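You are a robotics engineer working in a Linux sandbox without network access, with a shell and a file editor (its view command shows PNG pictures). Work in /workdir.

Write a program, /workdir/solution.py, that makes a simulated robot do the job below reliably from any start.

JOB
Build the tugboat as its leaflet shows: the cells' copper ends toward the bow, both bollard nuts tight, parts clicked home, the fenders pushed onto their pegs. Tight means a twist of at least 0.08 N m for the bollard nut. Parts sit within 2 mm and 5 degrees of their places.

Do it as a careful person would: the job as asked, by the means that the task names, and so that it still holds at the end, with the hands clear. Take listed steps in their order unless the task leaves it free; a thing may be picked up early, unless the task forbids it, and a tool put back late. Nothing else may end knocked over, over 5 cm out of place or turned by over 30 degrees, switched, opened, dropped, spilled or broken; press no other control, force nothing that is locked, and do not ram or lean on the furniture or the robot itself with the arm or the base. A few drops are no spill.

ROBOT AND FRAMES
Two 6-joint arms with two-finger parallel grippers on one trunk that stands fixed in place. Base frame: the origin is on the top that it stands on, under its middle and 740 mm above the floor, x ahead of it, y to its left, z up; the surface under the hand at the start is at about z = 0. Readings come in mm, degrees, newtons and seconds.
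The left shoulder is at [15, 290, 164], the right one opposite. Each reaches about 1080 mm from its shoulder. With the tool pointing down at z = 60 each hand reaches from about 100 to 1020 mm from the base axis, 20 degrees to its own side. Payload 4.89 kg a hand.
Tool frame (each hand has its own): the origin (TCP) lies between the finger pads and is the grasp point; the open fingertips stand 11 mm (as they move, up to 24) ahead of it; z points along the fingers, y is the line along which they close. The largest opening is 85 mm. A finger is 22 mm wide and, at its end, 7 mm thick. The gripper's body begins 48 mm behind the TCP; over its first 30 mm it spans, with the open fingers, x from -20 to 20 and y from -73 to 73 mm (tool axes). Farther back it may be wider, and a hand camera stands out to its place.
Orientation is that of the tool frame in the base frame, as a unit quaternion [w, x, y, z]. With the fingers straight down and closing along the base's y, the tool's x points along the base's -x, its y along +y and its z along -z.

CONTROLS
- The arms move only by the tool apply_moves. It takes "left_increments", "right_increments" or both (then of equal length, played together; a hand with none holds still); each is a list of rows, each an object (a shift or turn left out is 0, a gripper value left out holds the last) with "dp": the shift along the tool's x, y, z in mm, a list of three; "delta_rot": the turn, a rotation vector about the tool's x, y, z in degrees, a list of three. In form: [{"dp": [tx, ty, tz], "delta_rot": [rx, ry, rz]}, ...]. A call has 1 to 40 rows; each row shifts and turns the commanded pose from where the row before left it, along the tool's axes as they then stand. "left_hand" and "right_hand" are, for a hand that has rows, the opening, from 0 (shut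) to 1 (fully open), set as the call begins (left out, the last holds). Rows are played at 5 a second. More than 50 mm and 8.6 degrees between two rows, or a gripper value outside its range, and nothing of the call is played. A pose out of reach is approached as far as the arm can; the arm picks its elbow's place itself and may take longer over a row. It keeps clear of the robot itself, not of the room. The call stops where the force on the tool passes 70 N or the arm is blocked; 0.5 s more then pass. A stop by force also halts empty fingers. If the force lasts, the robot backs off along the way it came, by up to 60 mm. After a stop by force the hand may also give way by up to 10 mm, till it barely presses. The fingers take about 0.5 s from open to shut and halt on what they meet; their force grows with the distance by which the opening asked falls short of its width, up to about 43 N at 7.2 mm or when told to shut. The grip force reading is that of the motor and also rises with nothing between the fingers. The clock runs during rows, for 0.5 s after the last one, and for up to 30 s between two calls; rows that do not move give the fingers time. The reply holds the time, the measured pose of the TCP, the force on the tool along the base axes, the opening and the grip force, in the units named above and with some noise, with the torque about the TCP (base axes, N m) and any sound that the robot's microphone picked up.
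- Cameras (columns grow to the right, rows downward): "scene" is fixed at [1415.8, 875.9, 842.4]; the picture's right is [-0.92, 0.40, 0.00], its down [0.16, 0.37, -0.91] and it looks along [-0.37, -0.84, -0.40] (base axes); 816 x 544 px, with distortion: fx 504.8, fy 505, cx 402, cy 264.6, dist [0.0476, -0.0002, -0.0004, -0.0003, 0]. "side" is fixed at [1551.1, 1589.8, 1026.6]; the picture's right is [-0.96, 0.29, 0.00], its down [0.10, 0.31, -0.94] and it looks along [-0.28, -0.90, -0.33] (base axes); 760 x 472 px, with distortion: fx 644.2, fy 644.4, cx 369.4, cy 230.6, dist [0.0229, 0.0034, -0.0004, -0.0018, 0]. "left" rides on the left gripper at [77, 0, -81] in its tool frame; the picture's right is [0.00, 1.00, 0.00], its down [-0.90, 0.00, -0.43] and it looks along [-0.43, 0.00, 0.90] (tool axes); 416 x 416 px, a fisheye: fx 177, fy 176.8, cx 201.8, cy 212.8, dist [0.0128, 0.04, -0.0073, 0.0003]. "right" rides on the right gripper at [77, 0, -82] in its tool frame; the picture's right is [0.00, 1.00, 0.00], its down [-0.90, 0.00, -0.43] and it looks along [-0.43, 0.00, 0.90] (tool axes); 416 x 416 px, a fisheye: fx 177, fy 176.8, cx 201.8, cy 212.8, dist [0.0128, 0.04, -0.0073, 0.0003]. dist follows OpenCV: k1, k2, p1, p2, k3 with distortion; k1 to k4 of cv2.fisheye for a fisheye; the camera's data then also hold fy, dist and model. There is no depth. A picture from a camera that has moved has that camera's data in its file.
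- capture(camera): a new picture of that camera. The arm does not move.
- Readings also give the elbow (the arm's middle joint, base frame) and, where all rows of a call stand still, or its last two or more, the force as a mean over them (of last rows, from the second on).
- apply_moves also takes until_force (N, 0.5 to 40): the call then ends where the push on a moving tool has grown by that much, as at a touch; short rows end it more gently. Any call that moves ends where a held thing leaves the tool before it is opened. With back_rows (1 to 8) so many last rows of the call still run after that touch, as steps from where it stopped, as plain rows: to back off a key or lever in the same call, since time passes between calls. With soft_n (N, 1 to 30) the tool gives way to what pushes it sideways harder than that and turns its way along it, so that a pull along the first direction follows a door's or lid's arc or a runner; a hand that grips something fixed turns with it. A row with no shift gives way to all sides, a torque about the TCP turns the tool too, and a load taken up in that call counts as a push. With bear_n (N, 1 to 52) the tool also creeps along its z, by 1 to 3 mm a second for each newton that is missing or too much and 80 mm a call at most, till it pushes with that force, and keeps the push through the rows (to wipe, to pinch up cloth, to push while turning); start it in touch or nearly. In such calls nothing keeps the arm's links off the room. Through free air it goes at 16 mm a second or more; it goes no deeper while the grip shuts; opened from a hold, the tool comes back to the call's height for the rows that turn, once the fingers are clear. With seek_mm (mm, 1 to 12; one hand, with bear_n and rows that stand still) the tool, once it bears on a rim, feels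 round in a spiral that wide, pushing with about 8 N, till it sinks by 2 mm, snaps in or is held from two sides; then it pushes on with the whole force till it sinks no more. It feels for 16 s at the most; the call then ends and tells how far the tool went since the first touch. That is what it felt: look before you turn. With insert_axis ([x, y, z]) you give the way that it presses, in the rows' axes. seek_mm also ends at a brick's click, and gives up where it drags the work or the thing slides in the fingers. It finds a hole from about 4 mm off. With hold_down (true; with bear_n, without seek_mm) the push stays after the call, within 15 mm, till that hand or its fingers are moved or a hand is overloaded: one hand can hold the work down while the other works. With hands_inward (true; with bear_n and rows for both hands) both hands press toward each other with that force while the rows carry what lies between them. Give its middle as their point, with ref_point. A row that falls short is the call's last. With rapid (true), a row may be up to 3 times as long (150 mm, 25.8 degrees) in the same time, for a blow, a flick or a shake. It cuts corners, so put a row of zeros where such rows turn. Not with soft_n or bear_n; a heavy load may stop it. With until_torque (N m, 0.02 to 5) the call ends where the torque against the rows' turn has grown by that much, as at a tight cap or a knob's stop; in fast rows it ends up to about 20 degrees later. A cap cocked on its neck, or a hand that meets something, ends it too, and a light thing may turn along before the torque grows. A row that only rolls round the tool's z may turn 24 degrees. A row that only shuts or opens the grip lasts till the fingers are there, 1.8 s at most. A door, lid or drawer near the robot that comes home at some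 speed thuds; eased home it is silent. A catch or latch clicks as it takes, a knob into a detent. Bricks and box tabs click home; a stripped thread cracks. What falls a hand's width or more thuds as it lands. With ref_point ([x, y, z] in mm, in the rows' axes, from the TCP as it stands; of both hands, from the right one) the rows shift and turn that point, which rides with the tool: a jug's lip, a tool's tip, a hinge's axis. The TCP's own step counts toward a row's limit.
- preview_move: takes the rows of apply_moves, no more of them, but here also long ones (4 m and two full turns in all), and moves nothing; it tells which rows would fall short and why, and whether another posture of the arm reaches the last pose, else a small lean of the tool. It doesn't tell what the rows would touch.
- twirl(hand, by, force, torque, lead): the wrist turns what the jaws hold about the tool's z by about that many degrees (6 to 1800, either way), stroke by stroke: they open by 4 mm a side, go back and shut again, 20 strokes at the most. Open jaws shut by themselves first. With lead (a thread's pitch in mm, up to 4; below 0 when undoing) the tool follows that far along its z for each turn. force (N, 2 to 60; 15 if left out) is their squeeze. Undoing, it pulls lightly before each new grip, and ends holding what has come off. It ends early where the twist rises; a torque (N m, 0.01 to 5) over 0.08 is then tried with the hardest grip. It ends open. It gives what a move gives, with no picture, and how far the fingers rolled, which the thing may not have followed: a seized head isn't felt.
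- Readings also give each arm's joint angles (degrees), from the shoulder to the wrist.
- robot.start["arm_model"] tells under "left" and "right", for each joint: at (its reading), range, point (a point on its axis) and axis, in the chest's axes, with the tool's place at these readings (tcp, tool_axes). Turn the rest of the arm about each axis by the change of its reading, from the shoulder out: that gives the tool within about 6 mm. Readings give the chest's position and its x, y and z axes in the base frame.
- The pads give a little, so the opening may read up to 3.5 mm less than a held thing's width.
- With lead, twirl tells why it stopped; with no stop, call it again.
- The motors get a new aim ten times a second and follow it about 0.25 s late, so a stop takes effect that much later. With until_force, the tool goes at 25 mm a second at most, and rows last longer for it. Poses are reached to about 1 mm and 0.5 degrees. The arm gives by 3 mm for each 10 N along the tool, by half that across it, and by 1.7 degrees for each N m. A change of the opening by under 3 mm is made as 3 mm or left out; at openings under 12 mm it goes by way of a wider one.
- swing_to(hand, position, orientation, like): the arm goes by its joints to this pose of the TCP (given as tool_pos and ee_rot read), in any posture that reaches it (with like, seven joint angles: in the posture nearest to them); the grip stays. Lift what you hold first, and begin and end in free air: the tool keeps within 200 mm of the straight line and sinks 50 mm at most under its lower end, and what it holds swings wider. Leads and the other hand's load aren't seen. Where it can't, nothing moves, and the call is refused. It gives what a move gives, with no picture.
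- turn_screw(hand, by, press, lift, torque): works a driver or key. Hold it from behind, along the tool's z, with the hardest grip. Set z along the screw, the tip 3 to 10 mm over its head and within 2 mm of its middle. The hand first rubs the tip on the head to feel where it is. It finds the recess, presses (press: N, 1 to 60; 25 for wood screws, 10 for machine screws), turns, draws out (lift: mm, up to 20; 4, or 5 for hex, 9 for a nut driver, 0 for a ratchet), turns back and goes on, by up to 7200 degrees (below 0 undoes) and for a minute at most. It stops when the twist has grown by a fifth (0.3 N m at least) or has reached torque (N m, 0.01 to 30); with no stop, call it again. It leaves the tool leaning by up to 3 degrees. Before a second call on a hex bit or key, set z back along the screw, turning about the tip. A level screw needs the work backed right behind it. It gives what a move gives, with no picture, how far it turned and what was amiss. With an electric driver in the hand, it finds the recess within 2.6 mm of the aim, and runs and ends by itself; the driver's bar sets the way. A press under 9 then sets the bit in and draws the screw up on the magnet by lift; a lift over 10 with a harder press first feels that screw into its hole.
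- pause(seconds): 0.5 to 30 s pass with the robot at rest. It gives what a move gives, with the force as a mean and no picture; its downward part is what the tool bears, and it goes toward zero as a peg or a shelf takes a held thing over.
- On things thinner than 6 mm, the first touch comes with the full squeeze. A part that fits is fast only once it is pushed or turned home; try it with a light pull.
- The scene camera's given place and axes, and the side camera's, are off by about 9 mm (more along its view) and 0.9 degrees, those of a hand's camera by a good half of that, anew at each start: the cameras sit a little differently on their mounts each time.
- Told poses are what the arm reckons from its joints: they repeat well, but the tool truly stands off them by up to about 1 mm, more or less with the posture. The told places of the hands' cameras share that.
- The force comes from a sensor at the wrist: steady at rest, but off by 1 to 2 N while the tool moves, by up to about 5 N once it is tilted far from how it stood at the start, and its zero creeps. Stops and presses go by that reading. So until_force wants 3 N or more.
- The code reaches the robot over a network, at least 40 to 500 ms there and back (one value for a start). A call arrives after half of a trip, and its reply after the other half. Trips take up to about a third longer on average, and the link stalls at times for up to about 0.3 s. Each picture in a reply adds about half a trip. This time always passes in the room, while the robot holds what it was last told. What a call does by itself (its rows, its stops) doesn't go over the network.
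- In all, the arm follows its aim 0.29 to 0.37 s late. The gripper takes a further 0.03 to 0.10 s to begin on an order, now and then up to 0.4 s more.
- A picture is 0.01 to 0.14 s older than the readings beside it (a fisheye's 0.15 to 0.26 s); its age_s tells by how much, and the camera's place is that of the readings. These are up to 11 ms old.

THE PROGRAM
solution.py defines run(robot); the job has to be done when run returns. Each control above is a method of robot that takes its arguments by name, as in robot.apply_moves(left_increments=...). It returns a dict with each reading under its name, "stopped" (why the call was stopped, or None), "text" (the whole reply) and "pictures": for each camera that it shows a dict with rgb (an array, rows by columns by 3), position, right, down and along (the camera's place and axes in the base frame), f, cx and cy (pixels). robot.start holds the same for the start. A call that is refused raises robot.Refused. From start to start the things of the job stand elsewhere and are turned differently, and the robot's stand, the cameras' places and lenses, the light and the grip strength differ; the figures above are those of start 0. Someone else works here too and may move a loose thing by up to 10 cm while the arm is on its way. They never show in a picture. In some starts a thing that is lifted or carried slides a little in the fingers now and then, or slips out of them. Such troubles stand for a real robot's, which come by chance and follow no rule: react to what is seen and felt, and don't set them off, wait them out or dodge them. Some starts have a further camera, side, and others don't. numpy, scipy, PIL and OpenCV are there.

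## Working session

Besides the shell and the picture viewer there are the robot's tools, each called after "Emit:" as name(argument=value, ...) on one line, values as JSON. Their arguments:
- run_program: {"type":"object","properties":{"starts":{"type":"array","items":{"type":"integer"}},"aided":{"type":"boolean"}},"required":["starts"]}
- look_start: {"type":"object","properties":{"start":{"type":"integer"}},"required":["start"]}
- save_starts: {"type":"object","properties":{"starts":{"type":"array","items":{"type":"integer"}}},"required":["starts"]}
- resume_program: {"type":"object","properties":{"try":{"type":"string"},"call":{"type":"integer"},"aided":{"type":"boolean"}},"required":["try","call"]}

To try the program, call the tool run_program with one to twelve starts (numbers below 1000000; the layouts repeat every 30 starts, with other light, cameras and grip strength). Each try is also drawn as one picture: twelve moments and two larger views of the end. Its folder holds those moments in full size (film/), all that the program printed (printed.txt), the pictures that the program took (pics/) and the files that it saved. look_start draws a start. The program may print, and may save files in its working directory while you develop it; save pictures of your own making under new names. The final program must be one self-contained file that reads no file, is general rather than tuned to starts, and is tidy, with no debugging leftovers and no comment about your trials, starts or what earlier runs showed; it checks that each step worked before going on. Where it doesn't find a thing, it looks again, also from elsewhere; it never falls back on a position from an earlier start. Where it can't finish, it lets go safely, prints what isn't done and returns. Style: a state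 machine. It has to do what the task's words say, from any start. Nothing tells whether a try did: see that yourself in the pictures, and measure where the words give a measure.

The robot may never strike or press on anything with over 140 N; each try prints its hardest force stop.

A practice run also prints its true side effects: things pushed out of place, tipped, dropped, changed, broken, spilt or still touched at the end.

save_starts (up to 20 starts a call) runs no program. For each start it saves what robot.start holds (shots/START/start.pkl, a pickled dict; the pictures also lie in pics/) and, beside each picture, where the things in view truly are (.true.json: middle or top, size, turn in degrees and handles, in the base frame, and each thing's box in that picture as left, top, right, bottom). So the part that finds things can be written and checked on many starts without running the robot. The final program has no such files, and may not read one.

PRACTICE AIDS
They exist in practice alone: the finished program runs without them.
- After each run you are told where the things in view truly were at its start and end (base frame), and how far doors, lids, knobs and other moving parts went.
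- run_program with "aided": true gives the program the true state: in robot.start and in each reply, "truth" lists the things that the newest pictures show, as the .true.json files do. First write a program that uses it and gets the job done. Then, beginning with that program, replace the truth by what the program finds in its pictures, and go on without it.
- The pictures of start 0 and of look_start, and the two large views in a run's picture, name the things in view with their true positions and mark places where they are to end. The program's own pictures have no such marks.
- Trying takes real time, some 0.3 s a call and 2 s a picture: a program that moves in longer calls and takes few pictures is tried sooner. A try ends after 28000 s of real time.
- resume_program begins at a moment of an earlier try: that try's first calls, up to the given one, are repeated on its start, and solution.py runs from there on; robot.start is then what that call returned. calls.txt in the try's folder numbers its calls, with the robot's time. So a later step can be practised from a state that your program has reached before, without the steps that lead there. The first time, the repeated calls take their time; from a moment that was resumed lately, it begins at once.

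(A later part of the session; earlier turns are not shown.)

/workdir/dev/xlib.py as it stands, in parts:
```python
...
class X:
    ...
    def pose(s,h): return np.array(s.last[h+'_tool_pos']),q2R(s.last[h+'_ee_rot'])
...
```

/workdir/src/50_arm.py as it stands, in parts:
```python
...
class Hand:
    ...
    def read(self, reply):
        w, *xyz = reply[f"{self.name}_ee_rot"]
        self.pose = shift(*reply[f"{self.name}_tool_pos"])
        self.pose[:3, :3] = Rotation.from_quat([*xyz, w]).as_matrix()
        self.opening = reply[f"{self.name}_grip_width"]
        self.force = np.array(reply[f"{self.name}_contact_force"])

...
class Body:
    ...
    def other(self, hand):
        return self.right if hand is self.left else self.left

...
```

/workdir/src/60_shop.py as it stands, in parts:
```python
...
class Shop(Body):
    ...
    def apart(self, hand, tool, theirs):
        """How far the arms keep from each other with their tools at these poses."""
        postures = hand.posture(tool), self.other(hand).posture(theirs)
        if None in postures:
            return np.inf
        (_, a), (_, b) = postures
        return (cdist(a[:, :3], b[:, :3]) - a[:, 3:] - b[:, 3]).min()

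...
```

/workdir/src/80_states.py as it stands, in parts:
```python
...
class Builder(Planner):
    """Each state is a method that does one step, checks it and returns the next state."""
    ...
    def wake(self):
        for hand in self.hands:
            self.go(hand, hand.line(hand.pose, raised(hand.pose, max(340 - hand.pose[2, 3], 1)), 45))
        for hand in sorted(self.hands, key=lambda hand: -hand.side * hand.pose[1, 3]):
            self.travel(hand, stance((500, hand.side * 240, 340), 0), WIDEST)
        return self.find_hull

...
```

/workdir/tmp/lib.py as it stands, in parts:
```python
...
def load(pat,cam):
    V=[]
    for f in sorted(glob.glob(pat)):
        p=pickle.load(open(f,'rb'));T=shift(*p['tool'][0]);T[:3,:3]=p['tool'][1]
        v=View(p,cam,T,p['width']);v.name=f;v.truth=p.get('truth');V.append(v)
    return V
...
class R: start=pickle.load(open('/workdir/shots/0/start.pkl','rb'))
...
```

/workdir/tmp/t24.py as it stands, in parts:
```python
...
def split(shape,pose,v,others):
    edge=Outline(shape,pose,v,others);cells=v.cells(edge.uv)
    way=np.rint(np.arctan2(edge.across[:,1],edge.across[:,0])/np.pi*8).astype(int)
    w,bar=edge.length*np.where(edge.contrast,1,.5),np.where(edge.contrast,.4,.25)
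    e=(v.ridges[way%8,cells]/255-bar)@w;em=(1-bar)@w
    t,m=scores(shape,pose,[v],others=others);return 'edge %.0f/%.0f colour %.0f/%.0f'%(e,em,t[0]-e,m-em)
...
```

```bash
cd /workdir && cat src/40_find.py; sed -n 292,360p src/80_states.py; for r in 029 032 033 035 036; do ls -ld --time-style=full-iso runs/${r}_* | head -2; ls -l --time-style=full-iso runs/${r}_*/solution.py | head -1;  ls -l --time-style=full-iso runs/${r}_*/printed.txt | awk '{print $7}' | sort | tail -1; done; free -m
```

```text
# ---------------------------------------------------------------------------------------------
# Finding things
# ---------------------------------------------------------------------------------------------

GRID, SPOTS = 3.0, 24
SURE = 0.3


@dataclass(eq=False)
class Thing:
    kind: Kind
    pose: np.ndarray

    @property
    def placed(self):
        return self.kind.shape, self.pose

    @property
    def middle(self):
        return carry(self.pose, self.kind.shape.middle)

    def overlaps(self, other):
        return any(a.kind.shape.distance(carry(inverse(a.pose), b.middle[None]))[0] < 2
                   for a, b in ((self, other), (other, self)))


def ground(points, others):
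    """The level and the paint of whatever is uppermost at each point's place on the bench."""
    eye = np.append(points[:, :2].mean(0), 2e4)
    rays = unit(points * (1, 1, 0) - eye)
    depths, paints = sight(eye, rays, others)
    return np.maximum(eye[2] + depths * rays[:, 2], 0), paints


def mismatch(kind, a, b):
    """The angle between two poses of a part, leaving out the turns that don't change it."""
    twins = [a] + [a @ twin for twin in kind.twins]
    if kind.round:
        return min(angle(twin[:3, 2], b[:3, 2]) for twin in twins)
    return min(np.linalg.norm(spin(inverse(twin) @ b)) for twin in twins)


def guises(kind, pose):
    """All the poses that are the same to a part. Those of a round one begin with its y level."""
    twins = [pose] + [pose @ twin for twin in kind.twins]
    if not kind.round:
        return twins
    return [twin @ turn(EZ, heading(-twin[2, :2]) + roll) for twin in twins for roll in range(0, 360, 15)]


def end_for_end(kind, pose):
    """A pose turned half round about the part's middle, in which it may look much the same."""
    middle = kind.shape.middle
    return pose @ shift(*middle) @ (OVER if kind.round else ABOUT) @ shift(*-middle)


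def resting(kind, down, yaw):
    """The pose of a part that lies on a level surface with its middle over the origin."""
    axis = np.cross(down, -EZ)
    tip = turn(unit(axis) if axis.any() else EX, angle(np.array(down, float), -EZ))
    pose = turn(EZ, yaw) @ tip @ shift(*-kind.shape.middle)
    return shift(z=-carry(pose, kind.shape.corners)[:, 2].min()) @ pose


@functools.lru_cache(maxsize=None)
def restings(kind):
    """The unlike poses of a part that lies flat, and those of one that is propped up at one side."""
    downs, slope = unit(np.array(kind.downs, float)), np.tan(np.radians(min(45, 3000 / kind.shape.radius)))
    slants = [unit(down + slope * np.array(side)) for down in downs for side in SIDES if abs(down @ side) < 0.5]
    flat, propped = [], []
    for poses, ways in ((flat, kind.downs), (propped, slants)):
        for down, yaw in itertools.product(ways, range(0, 360, 30)):
            pose = resting(kind, down, yaw)
            if all(mismatch(kind, pose, other) > 12 for other in flat + propped):
                poses.append(pose)
    return flat, propped


def unrest(kind, others):
    """A cost for steps from a pose that leave a part afloat, sunk in or leaning for no reason."""
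    def cost(pose, steps):
        points = carry(pose, kind.shape.cloud[::1 + len(kind.shape.cloud) // 250])
        levers = points - carry(pose, kind.shape.middle)
        levels, _ = ground(points - 2.5 * unit(levers * (1, 1, 0)), others)
        turns = np.radians(steps[:, 3:])
        rise = steps[:, 2:3] + turns @ np.cross(levers, EZ).T
        gap = (points[:, 2] - levels + rise).min(1) / 3
        downs = unit(np.cross(turns, EZ) - EZ) @ pose[:3, :3]
        if kind.round:
            downs = np.column_stack([np.hypot(downs[:, 0], downs[:, 1]), 0 * gap, downs[:, 2]])
        known = unit(np.array(kind.downs, float))
        known = np.vstack([known, *(carry(twin, known) for twin in kind.twins)])
        lean = np.linalg.norm(downs[:, None] - known, axis=2).min(1) / (0.6 if np.ptp(levels) > 3 else 0.12)
        return 0.15 * gap ** 2 / (1 + gap ** 2) + 0.12 * lean ** 2 / (1 + lean ** 2)
    return cost


def nearest(views, point, count):
    """The views that show a point, the closest first."""
    showing = [view for view in views if view.shows(point[None])[0]]
    return sorted(showing, key=lambda view: np.linalg.norm(view.eye - point))[:count]


def by_leaflet(points, others, margin=0.0):
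    """Which points are over or under the leaflet, whose print is easily taken for a part."""
    near = np.zeros(len(points), bool)
    for x, y, _ in (carry(inverse(pose), points).T for shape, pose in others if shape is LEAFLET.shape):
        near |= (x < margin) & (abs(y) < 210 + margin)
    return near


class Patch:
    """A stretch of the bench, with or without the boat on it, and the pixels at which some views show it."""

    def __init__(self, views, middle, half, others, aboard=False):
        ticks = [np.arange(m - h, m + h + 1, GRID) for m, h in zip(middle, half)]
        self.size = tuple(map(len, ticks))
        self.points = np.array(list(itertools.product(*ticks, [0.0])))
        self.points[:, 2], paints = ground(self.points, others)
        bench = (self.points[:, 2] < 22) & (paints != BLUE) & (paints != BLACK)
        self.open = (bench | aboard) & (paints != WOOD) & ~by_leaflet(self.points, others, 8)
        self.views, self.samples = views, []
        over = self.points + 9 * EZ
        for view in views:
            seen = np.flatnonzero(view.sees(over, others) & self.open)
            weight = (200 / np.linalg.norm(over[seen] - view.eye, axis=1)) ** 4
            self.samples.append((seen, weight, view.cells(view.pixels(over[seen]))))

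    def spots(self, kind, others, count=SPOTS):
        """The likeliest places for a kind of part: where its colours show, or edges on what should be bare."""
        areas = np.bincount(kind.shape.skin[:, 7].astype(int), kind.shape.skin[:, 6])[:ANY]
        paints = np.flatnonzero(areas > 0.1 * areas.sum())[:, None]
        sums = np.tile([-0.05, 0.05, 0, 0.05], (len(self.points), 1))
        for view, (seen, weight, cells) in zip(self.views, self.samples):
            odds, bare = view.odds(paints, cells, others).max(0).clip(-1), weight * view.bare(others)[cells]
            sums[seen] += np.column_stack([weight * odds, weight, bare * view.ridges[:, cells].max(0) / 255, bare])
        sums[:, 0] /= sums[:, 1]
        sums = cv2.GaussianBlur(sums.reshape(*self.size, 4), (0, 0), 0.33 * kind.shape.radius / GRID).reshape(-1, 4)
        merit = sums[:, 0] + 2.5 * sums[:, 2] / sums[:, 3]
        spots = []
        while len(spots) < count and merit.max() > -0.5:
            spots.append(self.points[merit.argmax()])
            merit[np.linalg.norm((self.points - spots[-1])[:, :2], axis=1) < max(kind.shape.radius, 18)] = -9
        return spots


def rate(kind, pose, views, others):
    """What the pictures say for a part that lies so, and that as a share of the most they could."""
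    total, most = scores(kind.shape, pose, views, others=others)
    middle = carry(pose, kind.shape.middle[None])
    buried = any(shape.distance(carry(inverse(place), middle))[0] < 0 for shape, place in others)
    total = total[0] - most * (unrest(kind, others)(pose, np.zeros((1, 6)))[0] + buried + by_leaflet(middle, others)[0])
    return total, total / (most + 20)


def polish(kind, pose, views, others, rough=1.0):
    spread = rough * np.array([2.5, 2.5, 2.5, 8, 8, 8]) * np.repeat([1, min(1, 25 / kind.shape.radius)], 3)
    return climb(kind.shape, pose, views, spread, others, cost=unrest(kind, others))


def guesses(kind, spot, views, others, kept):
    """Unlike poses in which a part may lie at a spot, or lean on what stands there, each drawn onto the pictures."""
    reach = 6 + 0.3 * min(kind.shape.radius, 50)
    ticks = np.linspace(-reach, reach, 9)
    steps = np.array(list(itertools.product(ticks, ticks, (0,), (0,), (0,), (-10, 0, 10))))
    around = spot + np.insert(circle((0, 0), 0.6 * kind.shape.radius, 8), 2, 0, axis=1)
    heights, paints = ground(around, others)
    levels = np.unique(np.round(np.quantile(heights, (0.15, 0.85)) / 4.5) * 4.5)

    def likeliest(rests):
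        scored, picked = [], []
        for rest, level in itertools.product(rests, levels):
            pose = shift(*spot[:2], level) @ rest
            total, _ = scores(kind.shape, pose, views[:3], steps, others)
            scored.append((total.max(), nudge(pose, steps[total.argmax()], carry(pose, kind.shape.middle))))
        for _, pose in sorted(scored, key=lambda entry: -entry[0]):
            if len(picked) < kept and all(mismatch(kind, pose, other) > 25 for other in picked):
                picked.append(pose)
        return [polish(kind, pose, views, others) for pose in picked]

    flat, propped = restings(kind)
    return likeliest(flat) + likeliest([] if np.isin(paints, (MAT, BENCH, GREY)).all() else propped)


def identify(kind, spot, views, others, expected):
    """The pose in which a part best explains the pictures of a spot, with its rating."""
    poses = guesses(kind, spot, views, others, 4)
    poses += [polish(kind, thing.pose, views, others) for thing in expected if thing.kind is kind]
    pose = max(poses, key=lambda pose: rate(kind, pose, views, others)[0])
    pose = polish(kind, pose, views, others, 0.6)
    return *rate(kind, pose, views, others), pose


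def recognise(kinds, spot, views, others, *expected):
    """For each of some kinds, the thing that explains the pictures of a spot, and its share against its rivals."""
    finds = [(identify(kind, spot, views, others, expected), kind) for kind in kinds]
    top = max(1, *(total for (total, _, _), _ in finds))
    return [(share * max(total / top, 0) ** 2, Thing(kind, pose)) for (total, share, pose), kind in finds]


def scrutinise(thing, views, others):
    """How a thing lies, from close views: its edges have to fit and its faces to be evenly coloured."""
    kind = thing.kind
    rough = guesses(kind, thing.middle * (1, 1, 0), views, others, 14)
    poses = [polish(kind, pose, views, others, 0.6) for pose in rough] + [thing.pose]
    best = max(poses, key=lambda pose: rate(kind, pose, views, others)[0])
    poses.append(polish(kind, end_for_end(kind, best), views, others, 0.6))
    totals = np.array([rate(kind, pose, views, others)[0] for pose in poses])
    blotches = np.array([blotchiness(kind.shape, pose, views, thing.middle, 1.4 * kind.shape.radius, others)
                         for pose in poses])
    return poses[np.argmax(totals / totals.max() - 5 * blotches / len(views))]


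def credit(thing, phantoms):
    """How far a find is believed, given the places at which finds have come to nothing."""
    return 0.5 ** sum(np.linalg.norm(thing.middle - place) < 15 for place in phantoms)


def search(wanted, patches, others, phantoms):
    """The likeliest things on some patches, up to the wanted number of each kind."""
    finds, tried = [], []

    def best(least):
        things = []
        for share, thing in sorted(finds, key=lambda find: -find[0]):
            room = sum(other.kind is thing.kind for other in things) < wanted[thing.kind]
            if share > least and room and not any(thing.overlaps(other) for other in things):
                things.append(thing)
        return things

    total = sum(wanted.values())
    ranked = itertools.zip_longest(*(patch.spots(kind, others) for kind in wanted for patch in patches))
    for spot in (spot for rank in ranked for spot in rank if spot is not None):
        views = nearest(patches[0].views, spot, 4)
        if len(best(1.8 * SURE)) < total and len(views) > 1 and all(np.linalg.norm(spot - s) > 12 for s in tried):
            tried.append(spot)
            finds += [(share * credit(thing, phantoms), thing)
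                      for share, thing in recognise(wanted, spot, views, others)]
    return best(0.3 * SURE)


def take_stock(wanted, patch, mat, others, phantoms):
    """Search the rack, then group by group, so that each find explains its part of the pictures."""
    racked = []
    for slot in RACK:
        views = nearest(patch.views, (mat @ slot)[:3, 3], 4)
        pose = climb(FENDER.shape, mat @ slot, views, (1, 1, 1, 3, 3, 3), others)
        racked.append((rate(FENDER, pose, views, others)[1], pose))
    racked = sorted(racked, key=lambda find: -find[0])[:wanted[FENDER]]
    things = [Thing(FENDER, pose) for share, pose in racked if share > SURE]
    wanted = wanted - Counter({FENDER: len(things)})
    for group in ALIKE:
        known = others + [thing.placed for thing in things]
        things += search({kind: wanted[kind] for kind in group if wanted[kind]}, [patch], known, phantoms)
    return things


def level_out(thing, views, others):
    """The exact pose of a thing. One that lies nearly flat on level ground lies quite flat."""
    kind, pose = thing.kind, fit(thing.kind.shape, thing.pose, views, (1, 1, 1, 3, 3, 3), others)
    points = carry(pose, kind.shape.corners)
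    levels, _ = ground(points, others)
    for guise, down in itertools.product(guises(kind, pose), unit(np.array(kind.downs, float))):
        below = guise[:3, :3] @ down
        if angle(below, -EZ) < 4.5 and np.ptp(levels) < 1 and abs(points[:, 2].min() - levels[0]) < 2.5:
            pose = nudge(guise, np.r_[0, 0, 0, np.degrees(np.cross(below, -EZ))], thing.middle)
            pose = raised(pose, levels[0] - carry(pose, kind.shape.corners)[:, 2].min())
            return fit(kind.shape, pose, views, (1, 1, 0.1, 0.1, 0.1, 3), others)
    return pose


def balance(views, mat):
    """Learn a camera's colour cast from the green of the mat."""
    points = carry(mat, [(x, y, 0) for x in range(-140, 141, 10) for y in range(-300, 301, 10)])
    colours = np.concatenate([sample(view.smooth, view.pixels(points[view.shows(points)])) for view in views])
    tints = colours / (colours.mean(1, keepdims=True) + 1)
    tint = np.median(tints, axis=0)
    tint = np.median(tints[np.linalg.norm(tints - tint, axis=1) < 0.1], axis=0)
    views[0].camera.cast = tint / tint.mean() / MAT_TINT
    for view in views:
        vars(view).pop("colours", None)


def find_boat(kind, patch, others):
    """The pose of the boat, which stands level on the mat somewhere on a patch, or None."""
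    steps = np.array(list(itertools.product(range(-40, 41, 10), range(-40, 41, 10), (0,), (0,), (0,), (-10, 0, 10))))
    shape, scored, views = kind.shape, [], patch.views
    for spot, yaw in itertools.product(patch.spots(kind, others, 3), range(0, 360, 30)):
        pose = shift(*spot[:2], MAT_TOP) @ turn(EZ, yaw)
        total, _ = scores(shape, pose, views, steps, others)
        scored.append((total.max(), nudge(pose, steps[total.argmax()], carry(pose, shape.middle))))
    finds = []
    for _, pose in sorted(scored, key=lambda entry: -entry[0])[:4]:
        for reach in (15, 6):
            pose = climb(shape, pose, views, reach * np.array([1, 1, 0, 0, 0, 0.4]), others)
        total, most = scores(shape, pose, views, others=others)
        finds.append((total[0], total[0] > 0.42 * most, pose))
    _, sure, pose = max(finds, key=lambda find: find[0], default=(0, False, None))
    return pose if sure else None


def find_fixtures(hull, views):
    """The poses of the bench's front edge, the mat and the leaflet, sought round the hull."""
    others = [(HULL.shape, hull)]
    x, y = hull[:2, 3]
    for kind, pose, spread in ((WORKMAT, shift(x + 62, y, MAT_TOP), (20, 20, 0, 0, 0, 2)),
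                               (BENCHTOP, shift(x + 260, y), (40, 0, 0, 0, 0, 2)),
                               (LEAFLET, shift(x - 135, y / 2), (20, 50, 0, 0, 0, 4))):
        for rough in (1, 1, 0.4):
            pose = climb(kind.shape, pose, views, rough * np.array(spread), others)
        others.append((kind.shape, pose))
    return others
        plan = self.choose_grasp(part, self.seat) if self.fumbles < 3 else None
        if plan is None:
            self.fumbles = 0
            return self.make_room if self.slide_needed() else self.clear_part
        self.hand, grasp, part.pose = hand, _, _ = plan
        shape, tool = part.kind.shape, part.pose @ grasp.tool
        self.attempt = hand, tool
        way = way_in(tool)
        tips = carry(tool, gripper(grasp.opening).corners)[:, 2].min()
        above = carry(part.pose, shape.corners)[:, 2].max() + 10 - tips
        self.park(self.other(hand))
        self.travel(hand, shift(*way * above / way[2]) @ tool, grasp.opening)

        view = self.snap(hand)
        pose, turned = (fit(shape, guess, [view], (1, 1, 0.02, 0.01, 0.01, 1.5), others)
                        for guess in (part.pose, end_for_end(part.kind, part.pose)))
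        share, rival = (rate(part.kind, guess, [view], others)[1] for guess in (pose, turned))
        doubtful = share < part.kind.sure or rival > share + 0.02 and not part.kind.round
        if doubtful and not self.doubts(part, 2) and view.sees(part.middle[None], others)[0]:
            self.doubted = part.middle
            return self.examine
        if share > part.kind.sure:
            part.pose, tool = pose, pose @ grasp.tool

        aboard = ground(part.middle[None], [self.boat.placed])[0] > 0
        self.fumbles += 1
        self.settle(hand, shift(*way * (above - 5) / way[2]) @ tool, 0.6)
        if self.feel(hand, tool, 6) and np.linalg.norm((hand.pose - tool)[:3, 3]) > 3:
            self.bumps += [] if aboard else [part.middle]
            raise Trouble(f"the fingers met something over the {part.kind.name}")
        self.settle(hand, tool, 0.6)
        self.still(hand, 2, 0)
        if not -(7 if part.kind is FENDER else 4) < hand.opening - grasp.width < 2.5:
            self.phantoms += [part.middle] * (hand.opening < 2)
            self.still(hand, 2, grasp.opening)
            raise Trouble(f"the fingers did not close well on the {part.kind.name}")
        held = inverse(grasp.tool)
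        middle = carry(held, shape.middle)
        miss = inverse(hand.pose) @ tool
        step = np.r_[carry(miss, middle) - middle, spin(miss)] * (1, 0, 1, 0, 1, 0)
        self.hold(hand, Thing(part.kind, nudge(held, step, middle)), grasp)
        self.loose.remove(part)
        self.fumbles = 0
        if not (aboard or self.origin):
            self.origin = part
        if aboard and self.is_fast(hand):
            return self.leave_in_boat
        self.lift(hand, 25)
        return self.lay_down if doubtful and aboard else self.route

    def is_fast(self, hand):
        """Lift a part a little off the boat. If the boat comes along, set both down again."""
        start, shape, others = hand.pose, self.boat.kind.shape, self.others(self.boat)
        self.lift(hand, 12)
        view = self.snap(hand)
        view.carried.append((hand.load.kind.shape, hand.pose @ hand.load.pose))
        (stays, most), (comes, _) = (
            scores(shape, climb(shape, pose, [view], (2, 2, 0, 0, 0, 1), others), [view], others=others)
            for pose in (self.boat.pose, hand.pose @ inverse(start) @ self.boat.pose))
        fast = comes[0] > stays[0] + 0.1 * most
        self.report = stays[0] / most, comes[0] / most  # DEV
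        if fast:
            self.go(hand, hand.line(hand.pose, start, 4))
        return fast

    def leave_in_boat(self):
        """Let go of a part that is fast in the boat. If that is in its seat, go on from there."""
        self.pushed = self.hand, self.hand.load
        self.part = self.let_go(self.hand)
drwxr-xr-x 2 agent agent 12288 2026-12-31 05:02:45.990140674 +0000 runs/029_start152
drwxr-xr-x 2 agent agent 16384 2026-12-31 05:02:45.986140673 +0000 runs/029_start153
-rw-r--r-- 1 agent agent 127398 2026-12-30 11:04:45.667130781 +0000 runs/029_start152/solution.py
12:55:44.802370536
drwxr-xr-x 2 agent agent 12288 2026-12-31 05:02:45.954140672 +0000 runs/032_start159
drwxr-xr-x 2 agent agent 12288 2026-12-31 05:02:45.790140665 +0000 runs/032_start164
-rw-r--r-- 1 agent agent 127593 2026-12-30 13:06:31.301294298 +0000 runs/032_start159/solution.py
14:46:24.142687938
drwxr-xr-x 2 agent agent 4096 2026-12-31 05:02:46.950140714 +0000 runs/033_start180
drwxr-xr-x 2 agent agent 4096 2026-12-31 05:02:46.958140714 +0000 runs/033_start183
-rw-r--r-- 1 agent agent 119513 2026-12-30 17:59:00.659548351 +0000 runs/033_start180/solution.py
19:08:59.636316115
drwxr-xr-x 2 agent agent 4096 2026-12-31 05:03:03.686141420 +0000 runs/035_start181
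drwxr-xr-x 2 agent agent 4096 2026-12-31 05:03:05.062141478 +0000 runs/035_start186
-rw-r--r-- 1 agent agent 119873 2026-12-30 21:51:35.836493014 +0000 runs/035_start181/solution.py
22:07:29.392494531
drwxr-xr-x 2 agent agent 4096 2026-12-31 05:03:05.078141479 +0000 runs/036_start214
drwxr-xr-x 2 agent agent 4096 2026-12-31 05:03:05.038141477 +0000 runs/036_start218
-rw-r--r-- 1 agent agent 119873 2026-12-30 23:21:13.407738908 +0000 runs/036_start214/solution.py
23:31:29.678838922
               total        used        free      shared  buff/cache   available
Mem:            3984         412        3297          13         551        3571
Swap:              0           0           0
```

```bash
cd /workdir && export OMP_NUM_THREADS=1 OPENBLAS_NUM_THREADS=1; cat > tmp/wake.py <<'E'
exec(open('/workdir/tmp/lib.py').read())
class Fake:
    def __init__(s,start): s.start=start; s.state=dict(start); s.pose={}
def sim(start,poses=None):
    b=Builder(Fake(start))
    if poses:
        for h,p in zip(b.hands,poses): h.pose[:3,3]=p
    low=[1e9]
    def play(hand,path,opening=None,**o):
        for p in path:
            low[0]=min(low[0],b.apart(hand,p,b.other(hand).pose))
        hand.pose=path[-1]
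    b.play=play
    try: b.wake(); return 'ok',low[0]
    except Trouble as t: return str(t),low[0]
P=[]
for f in sorted(glob.glob('shots/*/start.pkl'),key=lambda f:int(f.split('/')[1])):
    d=pickle.load(open(f,'rb'));r=sim(d);P.append((d['left_tool_pos'],d['right_tool_pos']))
    if r[0]!='ok' or int(f.split('/')[1])>30: print(f,d['left_tool_pos'],d['right_tool_pos'],r)
rng=np.random.default_rng(0);bad=0;lows=[]
for i in range(250):
    l=rng.uniform((370,-10,240),(670,290,370));r=rng.uniform((240,-530,220),(690,-190,370))
    res=sim(R.start,(l,r));lows.append(res[1])
    if res[0]!='ok': bad+=1;print(l,r,res) if bad<15 else 0
print('bad',bad,'closest',np.sort(lows)[:5])
E
timeout 250 python tmp/wake.py
```

```text
shots/4/start.pkl [560.8, 19.1, 308.3] [277.2, -272.0, 319.1] ('no free way for the right hand', 1000000000.0)
shots/94/start.pkl [555.0, 82.0, 352.8] [275.6, -273.9, 304.7] ('no free way for the right hand', 1000000000.0)
shots/302/start.pkl [473.9, 31.8, 294.6] [355.0, -314.9, 284.3] ('ok', np.float64(121.5879709386601))
shots/304/start.pkl [559.1, 47.5, 320.9] [286.3, -262.6, 356.7] ('ok', np.float64(143.77431633654737))
shots/308/start.pkl [474.7, -7.1, 289.9] [390.0, -403.6, 345.3] ('ok', np.float64(82.97903083965903))
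shots/311/start.pkl [474.2, 13.0, 288.2] [433.7, -356.6, 331.9] ('ok', np.float64(102.91323563412803))
shots/312/start.pkl [644.2, 55.4, 274.9] [546.0, -354.1, 290.8] ('ok', np.float64(187.0451125686772))
shots/315/start.pkl [553.3, 91.5, 316.6] [316.0, -225.6, 232.9] ('ok', np.float64(185.23269439260815))
shots/317/start.pkl [617.1, 258.9, 333.9] [521.6, -207.8, 293.3] ('ok', np.float64(296.72935768713165))
shots/318/start.pkl [558.9, 48.7, 320.7] [448.1, -337.5, 314.7] ('ok', np.float64(144.85225385040386))
shots/319/start.pkl [548.0, 118.6, 280.8] [451.9, -332.0, 299.8] ('ok', np.float64(210.73022916833196))
shots/321/start.pkl [559.9, 33.6, 323.3] [509.6, -335.3, 315.5] ('ok', np.float64(130.82187541415175))
shots/326/start.pkl [537.5, 161.9, 349.4] [630.2, -495.3, 269.6] ('ok', np.float64(252.22644770473397))
shots/327/start.pkl [559.5, 44.2, 334.3] [369.5, -297.6, 347.4] ('ok', np.float64(140.6920073721624))
shots/334/start.pkl [560.8, 16.5, 322.6] [379.4, -285.1, 284.7] ('ok', np.float64(114.67857402498015))
shots/338/start.pkl [640.8, 91.6, 275.9] [393.7, -399.5, 319.1] ('ok', np.float64(216.31788012539158))
shots/341/start.pkl [556.0, 72.5, 358.0] [331.3, -340.2, 320.1] ('ok', np.float64(167.9025843962503))
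shots/345/start.pkl [611.7, 171.5, 259.6] [316.1, -225.4, 285.0] ('ok', np.float64(277.7651391054967))
shots/348/start.pkl [551.8, 98.7, 300.7] [456.4, -326.2, 273.6] ('ok', np.float64(191.86453434373766))
shots/364/start.pkl [601.5, 85.3, 290.9] [279.5, -269.8, 335.4] ('no free way for the right hand', 1000000000.0)
shots/375/start.pkl [558.9, 50.1, 271.8] [317.1, -224.6, 233.1] ('ok', np.float64(146.19995417048096))
shots/394/start.pkl [474.4, 20.0, 277.2] [371.4, -295.1, 352.1] ('ok', np.float64(109.81133078001392))
[561.09  70.94 245.33] [ 247.44 -253.49  356.91] ('no free way for the right hand', 1000000000.0)
[459.91 116.81 243.68] [ 295.93 -301.99  317.08] ('no free way for the right hand', 1000000000.0)
[429.85 272.63 287.46] [ 287.47 -316.1   359.07] ('no free way for the right hand', 1000000000.0)
[382.15 209.6  319.87] [ 252.76 -285.47  222.4 ] ('no free way for the right hand', 1000000000.0)
[653.14  28.05 352.42] [ 266.76 -400.54  284.47] ('no free way for the right hand', 1000000000.0)
[543.31 170.67 365.12] [ 272.52 -360.01  331.61] ('no free way for the right hand', 1000000000.0)
[478.69 115.23 310.38] [ 290.68 -391.64  220.05] ('no free way for the right hand', 1000000000.0)
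[541.21  18.15 290.88] [ 273.18 -368.1   284.28] ('no free way for the right hand', 1000000000.0)
[653.1   49.79 306.58] [ 250.81 -474.45  352.51] ('no free way for the right hand', 1000000000.0)
[585.03 183.81 319.47] [ 273.17 -446.22  306.16] ('no free way for the right hand', 1000000000.0)
[488.26 287.61 360.09] [ 308.4  -329.41  324.43] ('no free way for the right hand', 1000000000.0)
[543.99  47.33 366.82] [ 288.36 -376.29  279.2 ] ('no free way for the right hand', 1000000000.0)
[521.79 234.65 268.22] [ 273.81 -342.64  248.77] ('no free way for the right hand', 1000000000.0)
[501.91 222.07 305.12] [ 322.51 -429.38  306.16] ('no free way for the right hand', 1000000000.0)
bad 38 closest [63.4  84.22 85.12 90.33 90.42]
```

```bash
cd /workdir && cat dev/hook.py | grep -n -i -B2 -A14 "lock" | head -60; grep -n "def sight" -A32 src/*.py | cut -d- -f3- | head -60; sed -n 1,140p src/30_view.py
```

```text
23-    _calls[0] += 1
24-    x = [k + ' ' + str(v) for k, v in r.items() if 'leant' in k]
25:    if x: log('   LEANT', x, r['clock'], r['left_tool_pos'], r['right_tool_pos']); _tally['LEANT'] += 1
26:    self.clock = r['clock']
27-    try: return _note(self, r)
28-    finally:
29-        fs = [f for f in inspect.stack(0)[1:5] if f.function in ('feel', 'bear', 'twirl', 'ease')]
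30:        extra = {k: v for k, v in r.items() if not k.startswith(('left', 'right', 'chest', 'text', 'clock', 'stopped', 'pictures', 'truth', 'hardest', 'stops so'))}
31-        if fs or r['stopped'] or extra:
32-            f = fs[-1] if fs else None; h = f.frame.f_locals['hand'] if f else self.hand or self.left
33-            what = (f.function + str(f.frame.f_locals.get('force', '')) + ('seek' if 'seek_mm' in f.frame.f_locals.get('options', {}) else '')) if f else 'go'
34-            e = ''
35-            if _state[0] in ('insert', 'start_nut', 'tighten') and h is self.hand and h.grasp: e = f'err {(h.pose - self.seated_tool())[:3, 3] @ self.boat.pose[:3, :3]}'
36-            else: e = f'at {h.pose[:3, 3]}'
37-            log(f"    {what} {h.name[0]} {e} F{h.force} w{h.opening}", (r['stopped'] or '')[:150].replace('the force on the tool changed by as much as was asked; the commanded pose now lies on the row', 'TOUCH|').split('|')[0].replace('stopped in row', 'row'), extra or '')
38-Body.note = _nt
39-_still = Body.still
40-def _st(self, hand, rows=1, opening=None, **o):
41-    try: return _still(self, hand, rows, opening, **o)
42-    finally:
43-        if opening is not None and _state[0] == 'pick': log(f'    grip {opening} -> w{hand.opening} at {hand.pose[:3, 3]} F{hand.force}')
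44-Body.still = _st
--
54-        while self.f is None:
55-            for k in range(4):
56:                f = open(f'/workdir/dev/lock{k}', 'a')
57:                try: fcntl.flock(f, fcntl.LOCK_EX | fcntl.LOCK_NB); self.f = f; return
58-                except OSError: f.close()
59-            select.select([], [], [], 0.5)
60-    def __exit__(self, *a):
61-        gc.collect(); _libc.malloc_trim(0)
62-        if self.f: self.f.close()
63-import select
64-_held = []
65-_pi = Patch.__init__
66-def _p(self, *a, **k):
67-    if _held: _held[0].take()
68-    _pi(self, *a, **k)
69-Patch.__init__ = _p
70-def _wrap(name, f):
71-    def g(self):
--
75-            with _Slot(name): nxt = f(self)
76-        except Exception as e:
77:            log(f'  {name} TROUBLE {e!r} t{getattr(self, "clock", 0):.0f} v{v0}'); _tally[f'{done}{name}'] += 1; raise
78-        info = ''
79-        if name == 'tick_off': return nxt
80-        if name == 'choose':
81:            if self.done < len(SEATS): log(f'== {self.done} {self.seat.name} call {_calls[0]} t{getattr(self, "clock", 0):.0f}')
82-            return nxt
83-        if name in ('examine', 'hunt') and self.part:
84-            t = _true(self.part.kind, self.part.middle)
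85-            info = f'{self.part.kind.name} {self.part.middle} up {self.part.pose[2, :3].round(2).tolist()}' + (f" dtrue {t['centre'] - self.part.middle} tilt {t['tilt']}" if t else '')
86-        if name in ('pick', 'align') and self.hand.load:
87-            h = self.hand; m = h.load.middle; t = _true(h.load.kind, carry(h.pose, m))
88-            info = f'{h.name[0]} tilt {angle(h.pose[:3, 2], -EZ):.0f} yaw {heading(-h.pose[:2, 0]):.0f} load {m} ry {spin(h.load.pose).round(0)}'
89-            if name == 'align': info = info.split(' ry')[0] + ' slip %.2f/%.2f %s %s' % self.report + f' boat {self.boat.pose[:2, 3]} {heading(self.boat.pose[:2, 0]):.1f}' + (f" dtrue {(t['centre'] - carry(h.pose, m)) @ h.pose[:3, :3]}" if t else '')
90-        if name in ('make_room', 'put_leaflet_back', 'calibrate'): L = self.fixtures[LEAFLET].pose; info = f'leaflet {L[:2, 3]} {spin(L)[2]:.1f}'
91-        if name == 'check':
92-            s = SEATS[done]; t = _true(s.kind, (self.boat.pose @ s.pose)[:3, 3]); o, a, r = self.report
src/30_view.py:231:def sight(eye, rays, others):
    """How far each ray goes before it meets one of some (shape, pose) pairs, and the paint there."""
    depths, paints = np.full(len(rays), np.inf), np.full(len(rays), NOTHING)
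    for shape, pose in others:
        middle = carry(pose, shape.middle) - eye
        near = np.flatnonzero(middle @ middle - np.maximum(rays @ middle, 0) ** 2 < shape.radius ** 2)
        if len(near):
            depth, paint = shape.cast(carry(inverse(pose), eye), rays[near] @ pose[:3, :3])
            first = depth < depths[near]
            depths[near[first]], paints[near[first]] = depth[first], paint[first]
    return depths, paints


def hidden(points, eye, shape, pose):
    return sight(eye, unit(points - eye), [(shape, pose)])[0] < np.linalg.norm(points - eye, axis=1) - 1.5


class Outline:
    """The edge points of a placed shape that a view shows."""

    def __init__(self, shape, pose, view, others=()):
        eye = carry(inverse(pose), view.eye)
        points, ways = shape.edges(eye)
        beside = np.cross(ways, unit(points - eye))
        both_sides = points + 0.45 * unit(beside) * np.array([1, -1])[:, None, None]
        depth, paints = (a.reshape(2, -1) for a in shape.cast(eye, unit(both_sides.reshape(-1, 3) - eye)))
        seen = depth.max(0) > np.linalg.norm(points - eye, axis=1) - 0.7
        seen &= np.linalg.norm(beside, axis=1) > 0.25
        seen[seen] = view.sees(carry(pose, points[seen]), others)
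        self.index = np.flatnonzero(seen)
        self.points = carry(pose, points[seen])
        self.uv, self.flow = view.flow(self.points)
        way = np.einsum("nij,nj->ni", self.flow, ways[seen] @ pose[:3, :3].T)

# ---------------------------------------------------------------------------------------------
# Pictures, and fitting shapes to them
# ---------------------------------------------------------------------------------------------

# How the paints look under neutral light. A colour is given by its redness, its yellowness and its
# brightness against the surroundings; a paint by streaks: share, both ends, spread of tint and light.
# Steel that is seen against the hull mirrors its blue.
LOOKS = {
    MAT: [(0.85, (-0.14, 0.09, -0.05), (-0.16, 0.09, 0.05), 0.018, 0.12),
          (0.15, (-0.09, 0.16, -0.1), (-0.2, 0.08, -0.3), 0.03, 0.25)],
    BENCH: [(0.7, (-0.01, 0.04, -0.05), (-0.02, 0.02, 0.08), 0.017, 0.12),
            (0.3, (-0.02, 0, -0.05), (0.08, 0.17, 0), 0.025, 0.18)],
    WHITE: [(0.5, (0, 0.05, 0.2), (0, 0, 0.9), 0.025, 0.2),
            (0.5, (0.06, 0.12, 0.3), (-0.05, 0.12, -0.3), 0.03, 0.2)],
    BLACK: [(0.6, (0.06, 0.07, -1.1), (0.02, 0.03, -0.5), 0.025, 0.35),
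            (0.3, (-0.07, 0.08, -1.4), (-0.03, 0.07, -0.3), 0.08, 0.2),
            (0.15, (0.03, 0.05, -0.4), (0, 0.02, 0.5), 0.025, 0.3)],
    YELLOW: [(0.8, (0, 0.35, 0.3), (0.32, 1.11, -0.2), 0.045, 0.32),
             (0.2, (-0.02, 0.08, 0.6), (0, 0.35, 0.3), 0.04, 0.3)],
    RED: [(1, (0.33, 0.22, -0.1), (1.37, 0.66, -0.12), 0.04, 0.3)],
    GREEN: [(1, (-0.3, 0.15, -0.09), (-0.75, 0.22, -0.35), 0.055, 0.3)],
    COPPER: [(1, (0.08, 0.28, -0.1), (0.64, 0.92, -0.36), 0.057, 0.33)],
    TAN: [(0.3, (0, 0, 0.55), (0, 0.2, 0.25), 0.03, 0.2),
          (0.7, (-0.04, 0.17, 0.2), (0.35, 0.6, -0.05), 0.03, 0.25)],
    STEEL: [(0.4, (0, 0, 0.9), (0.05, 0.1, 0), 0.03, 0.25),
            (0.6, (-0.19, 0.09, -0.65), (0.03, 0.05, -0.2), 0.035, 0.25)],
    MIRRORED: [(0.4, (0.06, 0.1, 0.95), (0, -0.08, 0.1), 0.03, 0.3),
               (0.25, (0.05, 0.03, -0.1), (-0.08, -0.35, -0.4), 0.025, 0.22),
               (0.35, (-0.05, -0.25, 0.1), (-0.5, -1.17, -0.54), 0.045, 0.35)],
    BLUE: [(1, (-0.03, -0.2, 0.3), (-0.5, -1.17, -0.54), 0.045, 0.35)],
    CREAM: [(1, (-0.01, 0.04, 0.7), (0.02, 0.22, -0.3), 0.04, 0.2)],
    GREY: [(1, (0.01, 0.02, 0.6), (0.02, 0.04, -0.2), 0.025, 0.25)],
    WOOD: [(1, (0.2, 0.2, 0.1), (0.9, 0.7, -0.2), 0.15, 0.35)],
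}
MAT_TINT = np.array([0.95, 1.11, 0.94])
COLOUR_AXES = (np.linspace(-1.5, 2.0, 141), np.linspace(-1.6, 1.3, 88), np.linspace(-1.8, 1.2, 16))


def streak(colours, start, end, tint, light):
    """The density, at these colours, of a paint that lies between two colours."""
    spread = np.array([tint, tint, light])
    way, off = np.subtract(end, start) / spread, (colours - start) / spread
    off = off - np.clip(off @ way / (way @ way), 0, 1)[:, None] * way
    return (1 + (off ** 2).sum(1) / 6) ** -4.5 / spread.prod() / (1 + np.linalg.norm(way) / 2.7)


@functools.lru_cache(maxsize=None)
def densities():
    """For each paint, how common each colour is on it."""
    grid = np.stack(np.meshgrid(*COLOUR_AXES, indexing="ij"), -1).reshape(-1, 3)
    table = np.full((MIRRORED + 1, len(grid)), 0.02, np.float32)
    for paint, streaks in LOOKS.items():
        table[paint] += sum(share * streak(grid, *rest) for share, *rest in streaks)
    table[ANY], table[NOTHING] = table[WHITE:ANY].max(0), table[:ANY].mean(0)
    return table


def sample(image, uv):
    """Bilinear values of an image at any array of pixel places."""
    flat = np.asarray(uv, np.float32).reshape(-1, 2)
    count = len(flat)
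    rows = np.resize(flat, (count // 1024 + 1, 1024, 2)) if count else np.zeros((1, 1, 2), np.float32)
    values = cv2.remap(image, rows, None, cv2.INTER_LINEAR, borderMode=cv2.BORDER_REPLICATE)
    return values.reshape(-1, *image.shape[2:])[:count].reshape(*np.shape(uv)[:-1], *image.shape[2:])


def sureness(strength):
    return strength ** 2 / (strength ** 2 + 0.07 ** 2)


@dataclass(eq=False)
class Camera:
    """What has been learnt about a hand camera: how it sits on its mount, and its colour cast."""
    mount: np.ndarray = field(default_factory=lambda: np.eye(4))
    cast: np.ndarray = field(default_factory=lambda: np.ones(3))


class View:
    """A picture from a hand camera, with the place it was taken from."""

    FIELD = 63.0
    WAYS = 8

    def __init__(self, picture, camera, tool, opening):
        self.rgb = np.asarray(picture["rgb"], np.uint8)
        self.focal = np.array([picture["f"], picture["fy"]])
        self.centre = np.array([picture["cx"], picture["cy"]])
        self.bend = np.array(picture["dist"], float)
        self.told = shift(*picture["position"])
        axes = np.column_stack([picture[key] for key in ("right", "down", "along")])
        self.told[:3, :3] = Rotation.from_matrix(axes).as_matrix()
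        self.camera, self.tool, self.opening = camera, tool, round(min(opening, WIDEST))
        self.smooth = cv2.GaussianBlur(self.rgb.astype(np.float32), (0, 0), 0.6)
        self.level = cv2.GaussianBlur(self.smooth.mean(2), (0, 0), 2.0) + 25
        self.carried = [(gripper(self.opening, 0.5), tool)]
        self.layers, self.drawn = {}, None

    @property
    def pose(self):
        return self.told @ self.camera.mount

    @property
    def eye(self):
        return self.pose[:3, 3]

    def _bent(self, theta):
        k, t2 = self.bend, theta * theta
        return theta * (1 + t2 * (k[0] + t2 * (k[1] + t2 * (k[2] + t2 * k[3]))))

    def pixels(self, points):
        pose = self.pose
        local = (points - pose[:3, 3]) @ pose[:3, :3]
        out = np.maximum(np.hypot(local[..., 0], local[..., 1]), 1e-9)
        scale = self._bent(np.minimum(np.arctan2(out, local[..., 2]), 1.6)) / out
        return local[..., :2] * scale[..., None] * self.focal + self.centre

    def flow(self, points):
        """The pixels of points, and how these move with each axis of space."""
        uv = self.pixels(points + np.vstack([np.zeros(3), 0.2 * np.eye(3)])[:, None])
        return uv[0], ((uv[1:] - uv[0]) / 0.2).transpose(1, 2, 0)

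    def shows(self, points):
        """Which points lie in the lens's field and are not behind the gripper."""
        pose = self.pose
        inside = unit(points - pose[:3, 3]) @ pose[:3, 2] > np.cos(np.radians(self.FIELD))
        inside[inside] = ~hidden(points[inside], pose[:3, 3], *self.carried[0])
        return inside

    def features(self):
        """Redness, yellowness and brightness against the surroundings, for each pixel."""
        whiteness = np.clip((self.smooth.min(2, keepdims=True) - 215) / 35, 0, 1)
        rgb = self.smooth / (self.camera.cast.astype(np.float32) ** (1 - whiteness))
        grey = rgb.mean(2) + 8
        small = cv2.resize(np.minimum(grey, 255).astype(np.uint8), None, fx=0.25, fy=0.25)
        around = cv2.resize(cv2.medianBlur(small, 21), grey.shape[::-1])
        brightness = np.log(grey / np.maximum(around, 8)) + 0.35 * whiteness[..., 0] ** 2
        red, green, blue = rgb.transpose(2, 0, 1)
        return (red - green) / grey, ((red + green) / 2 - blue) / grey, brightness
```

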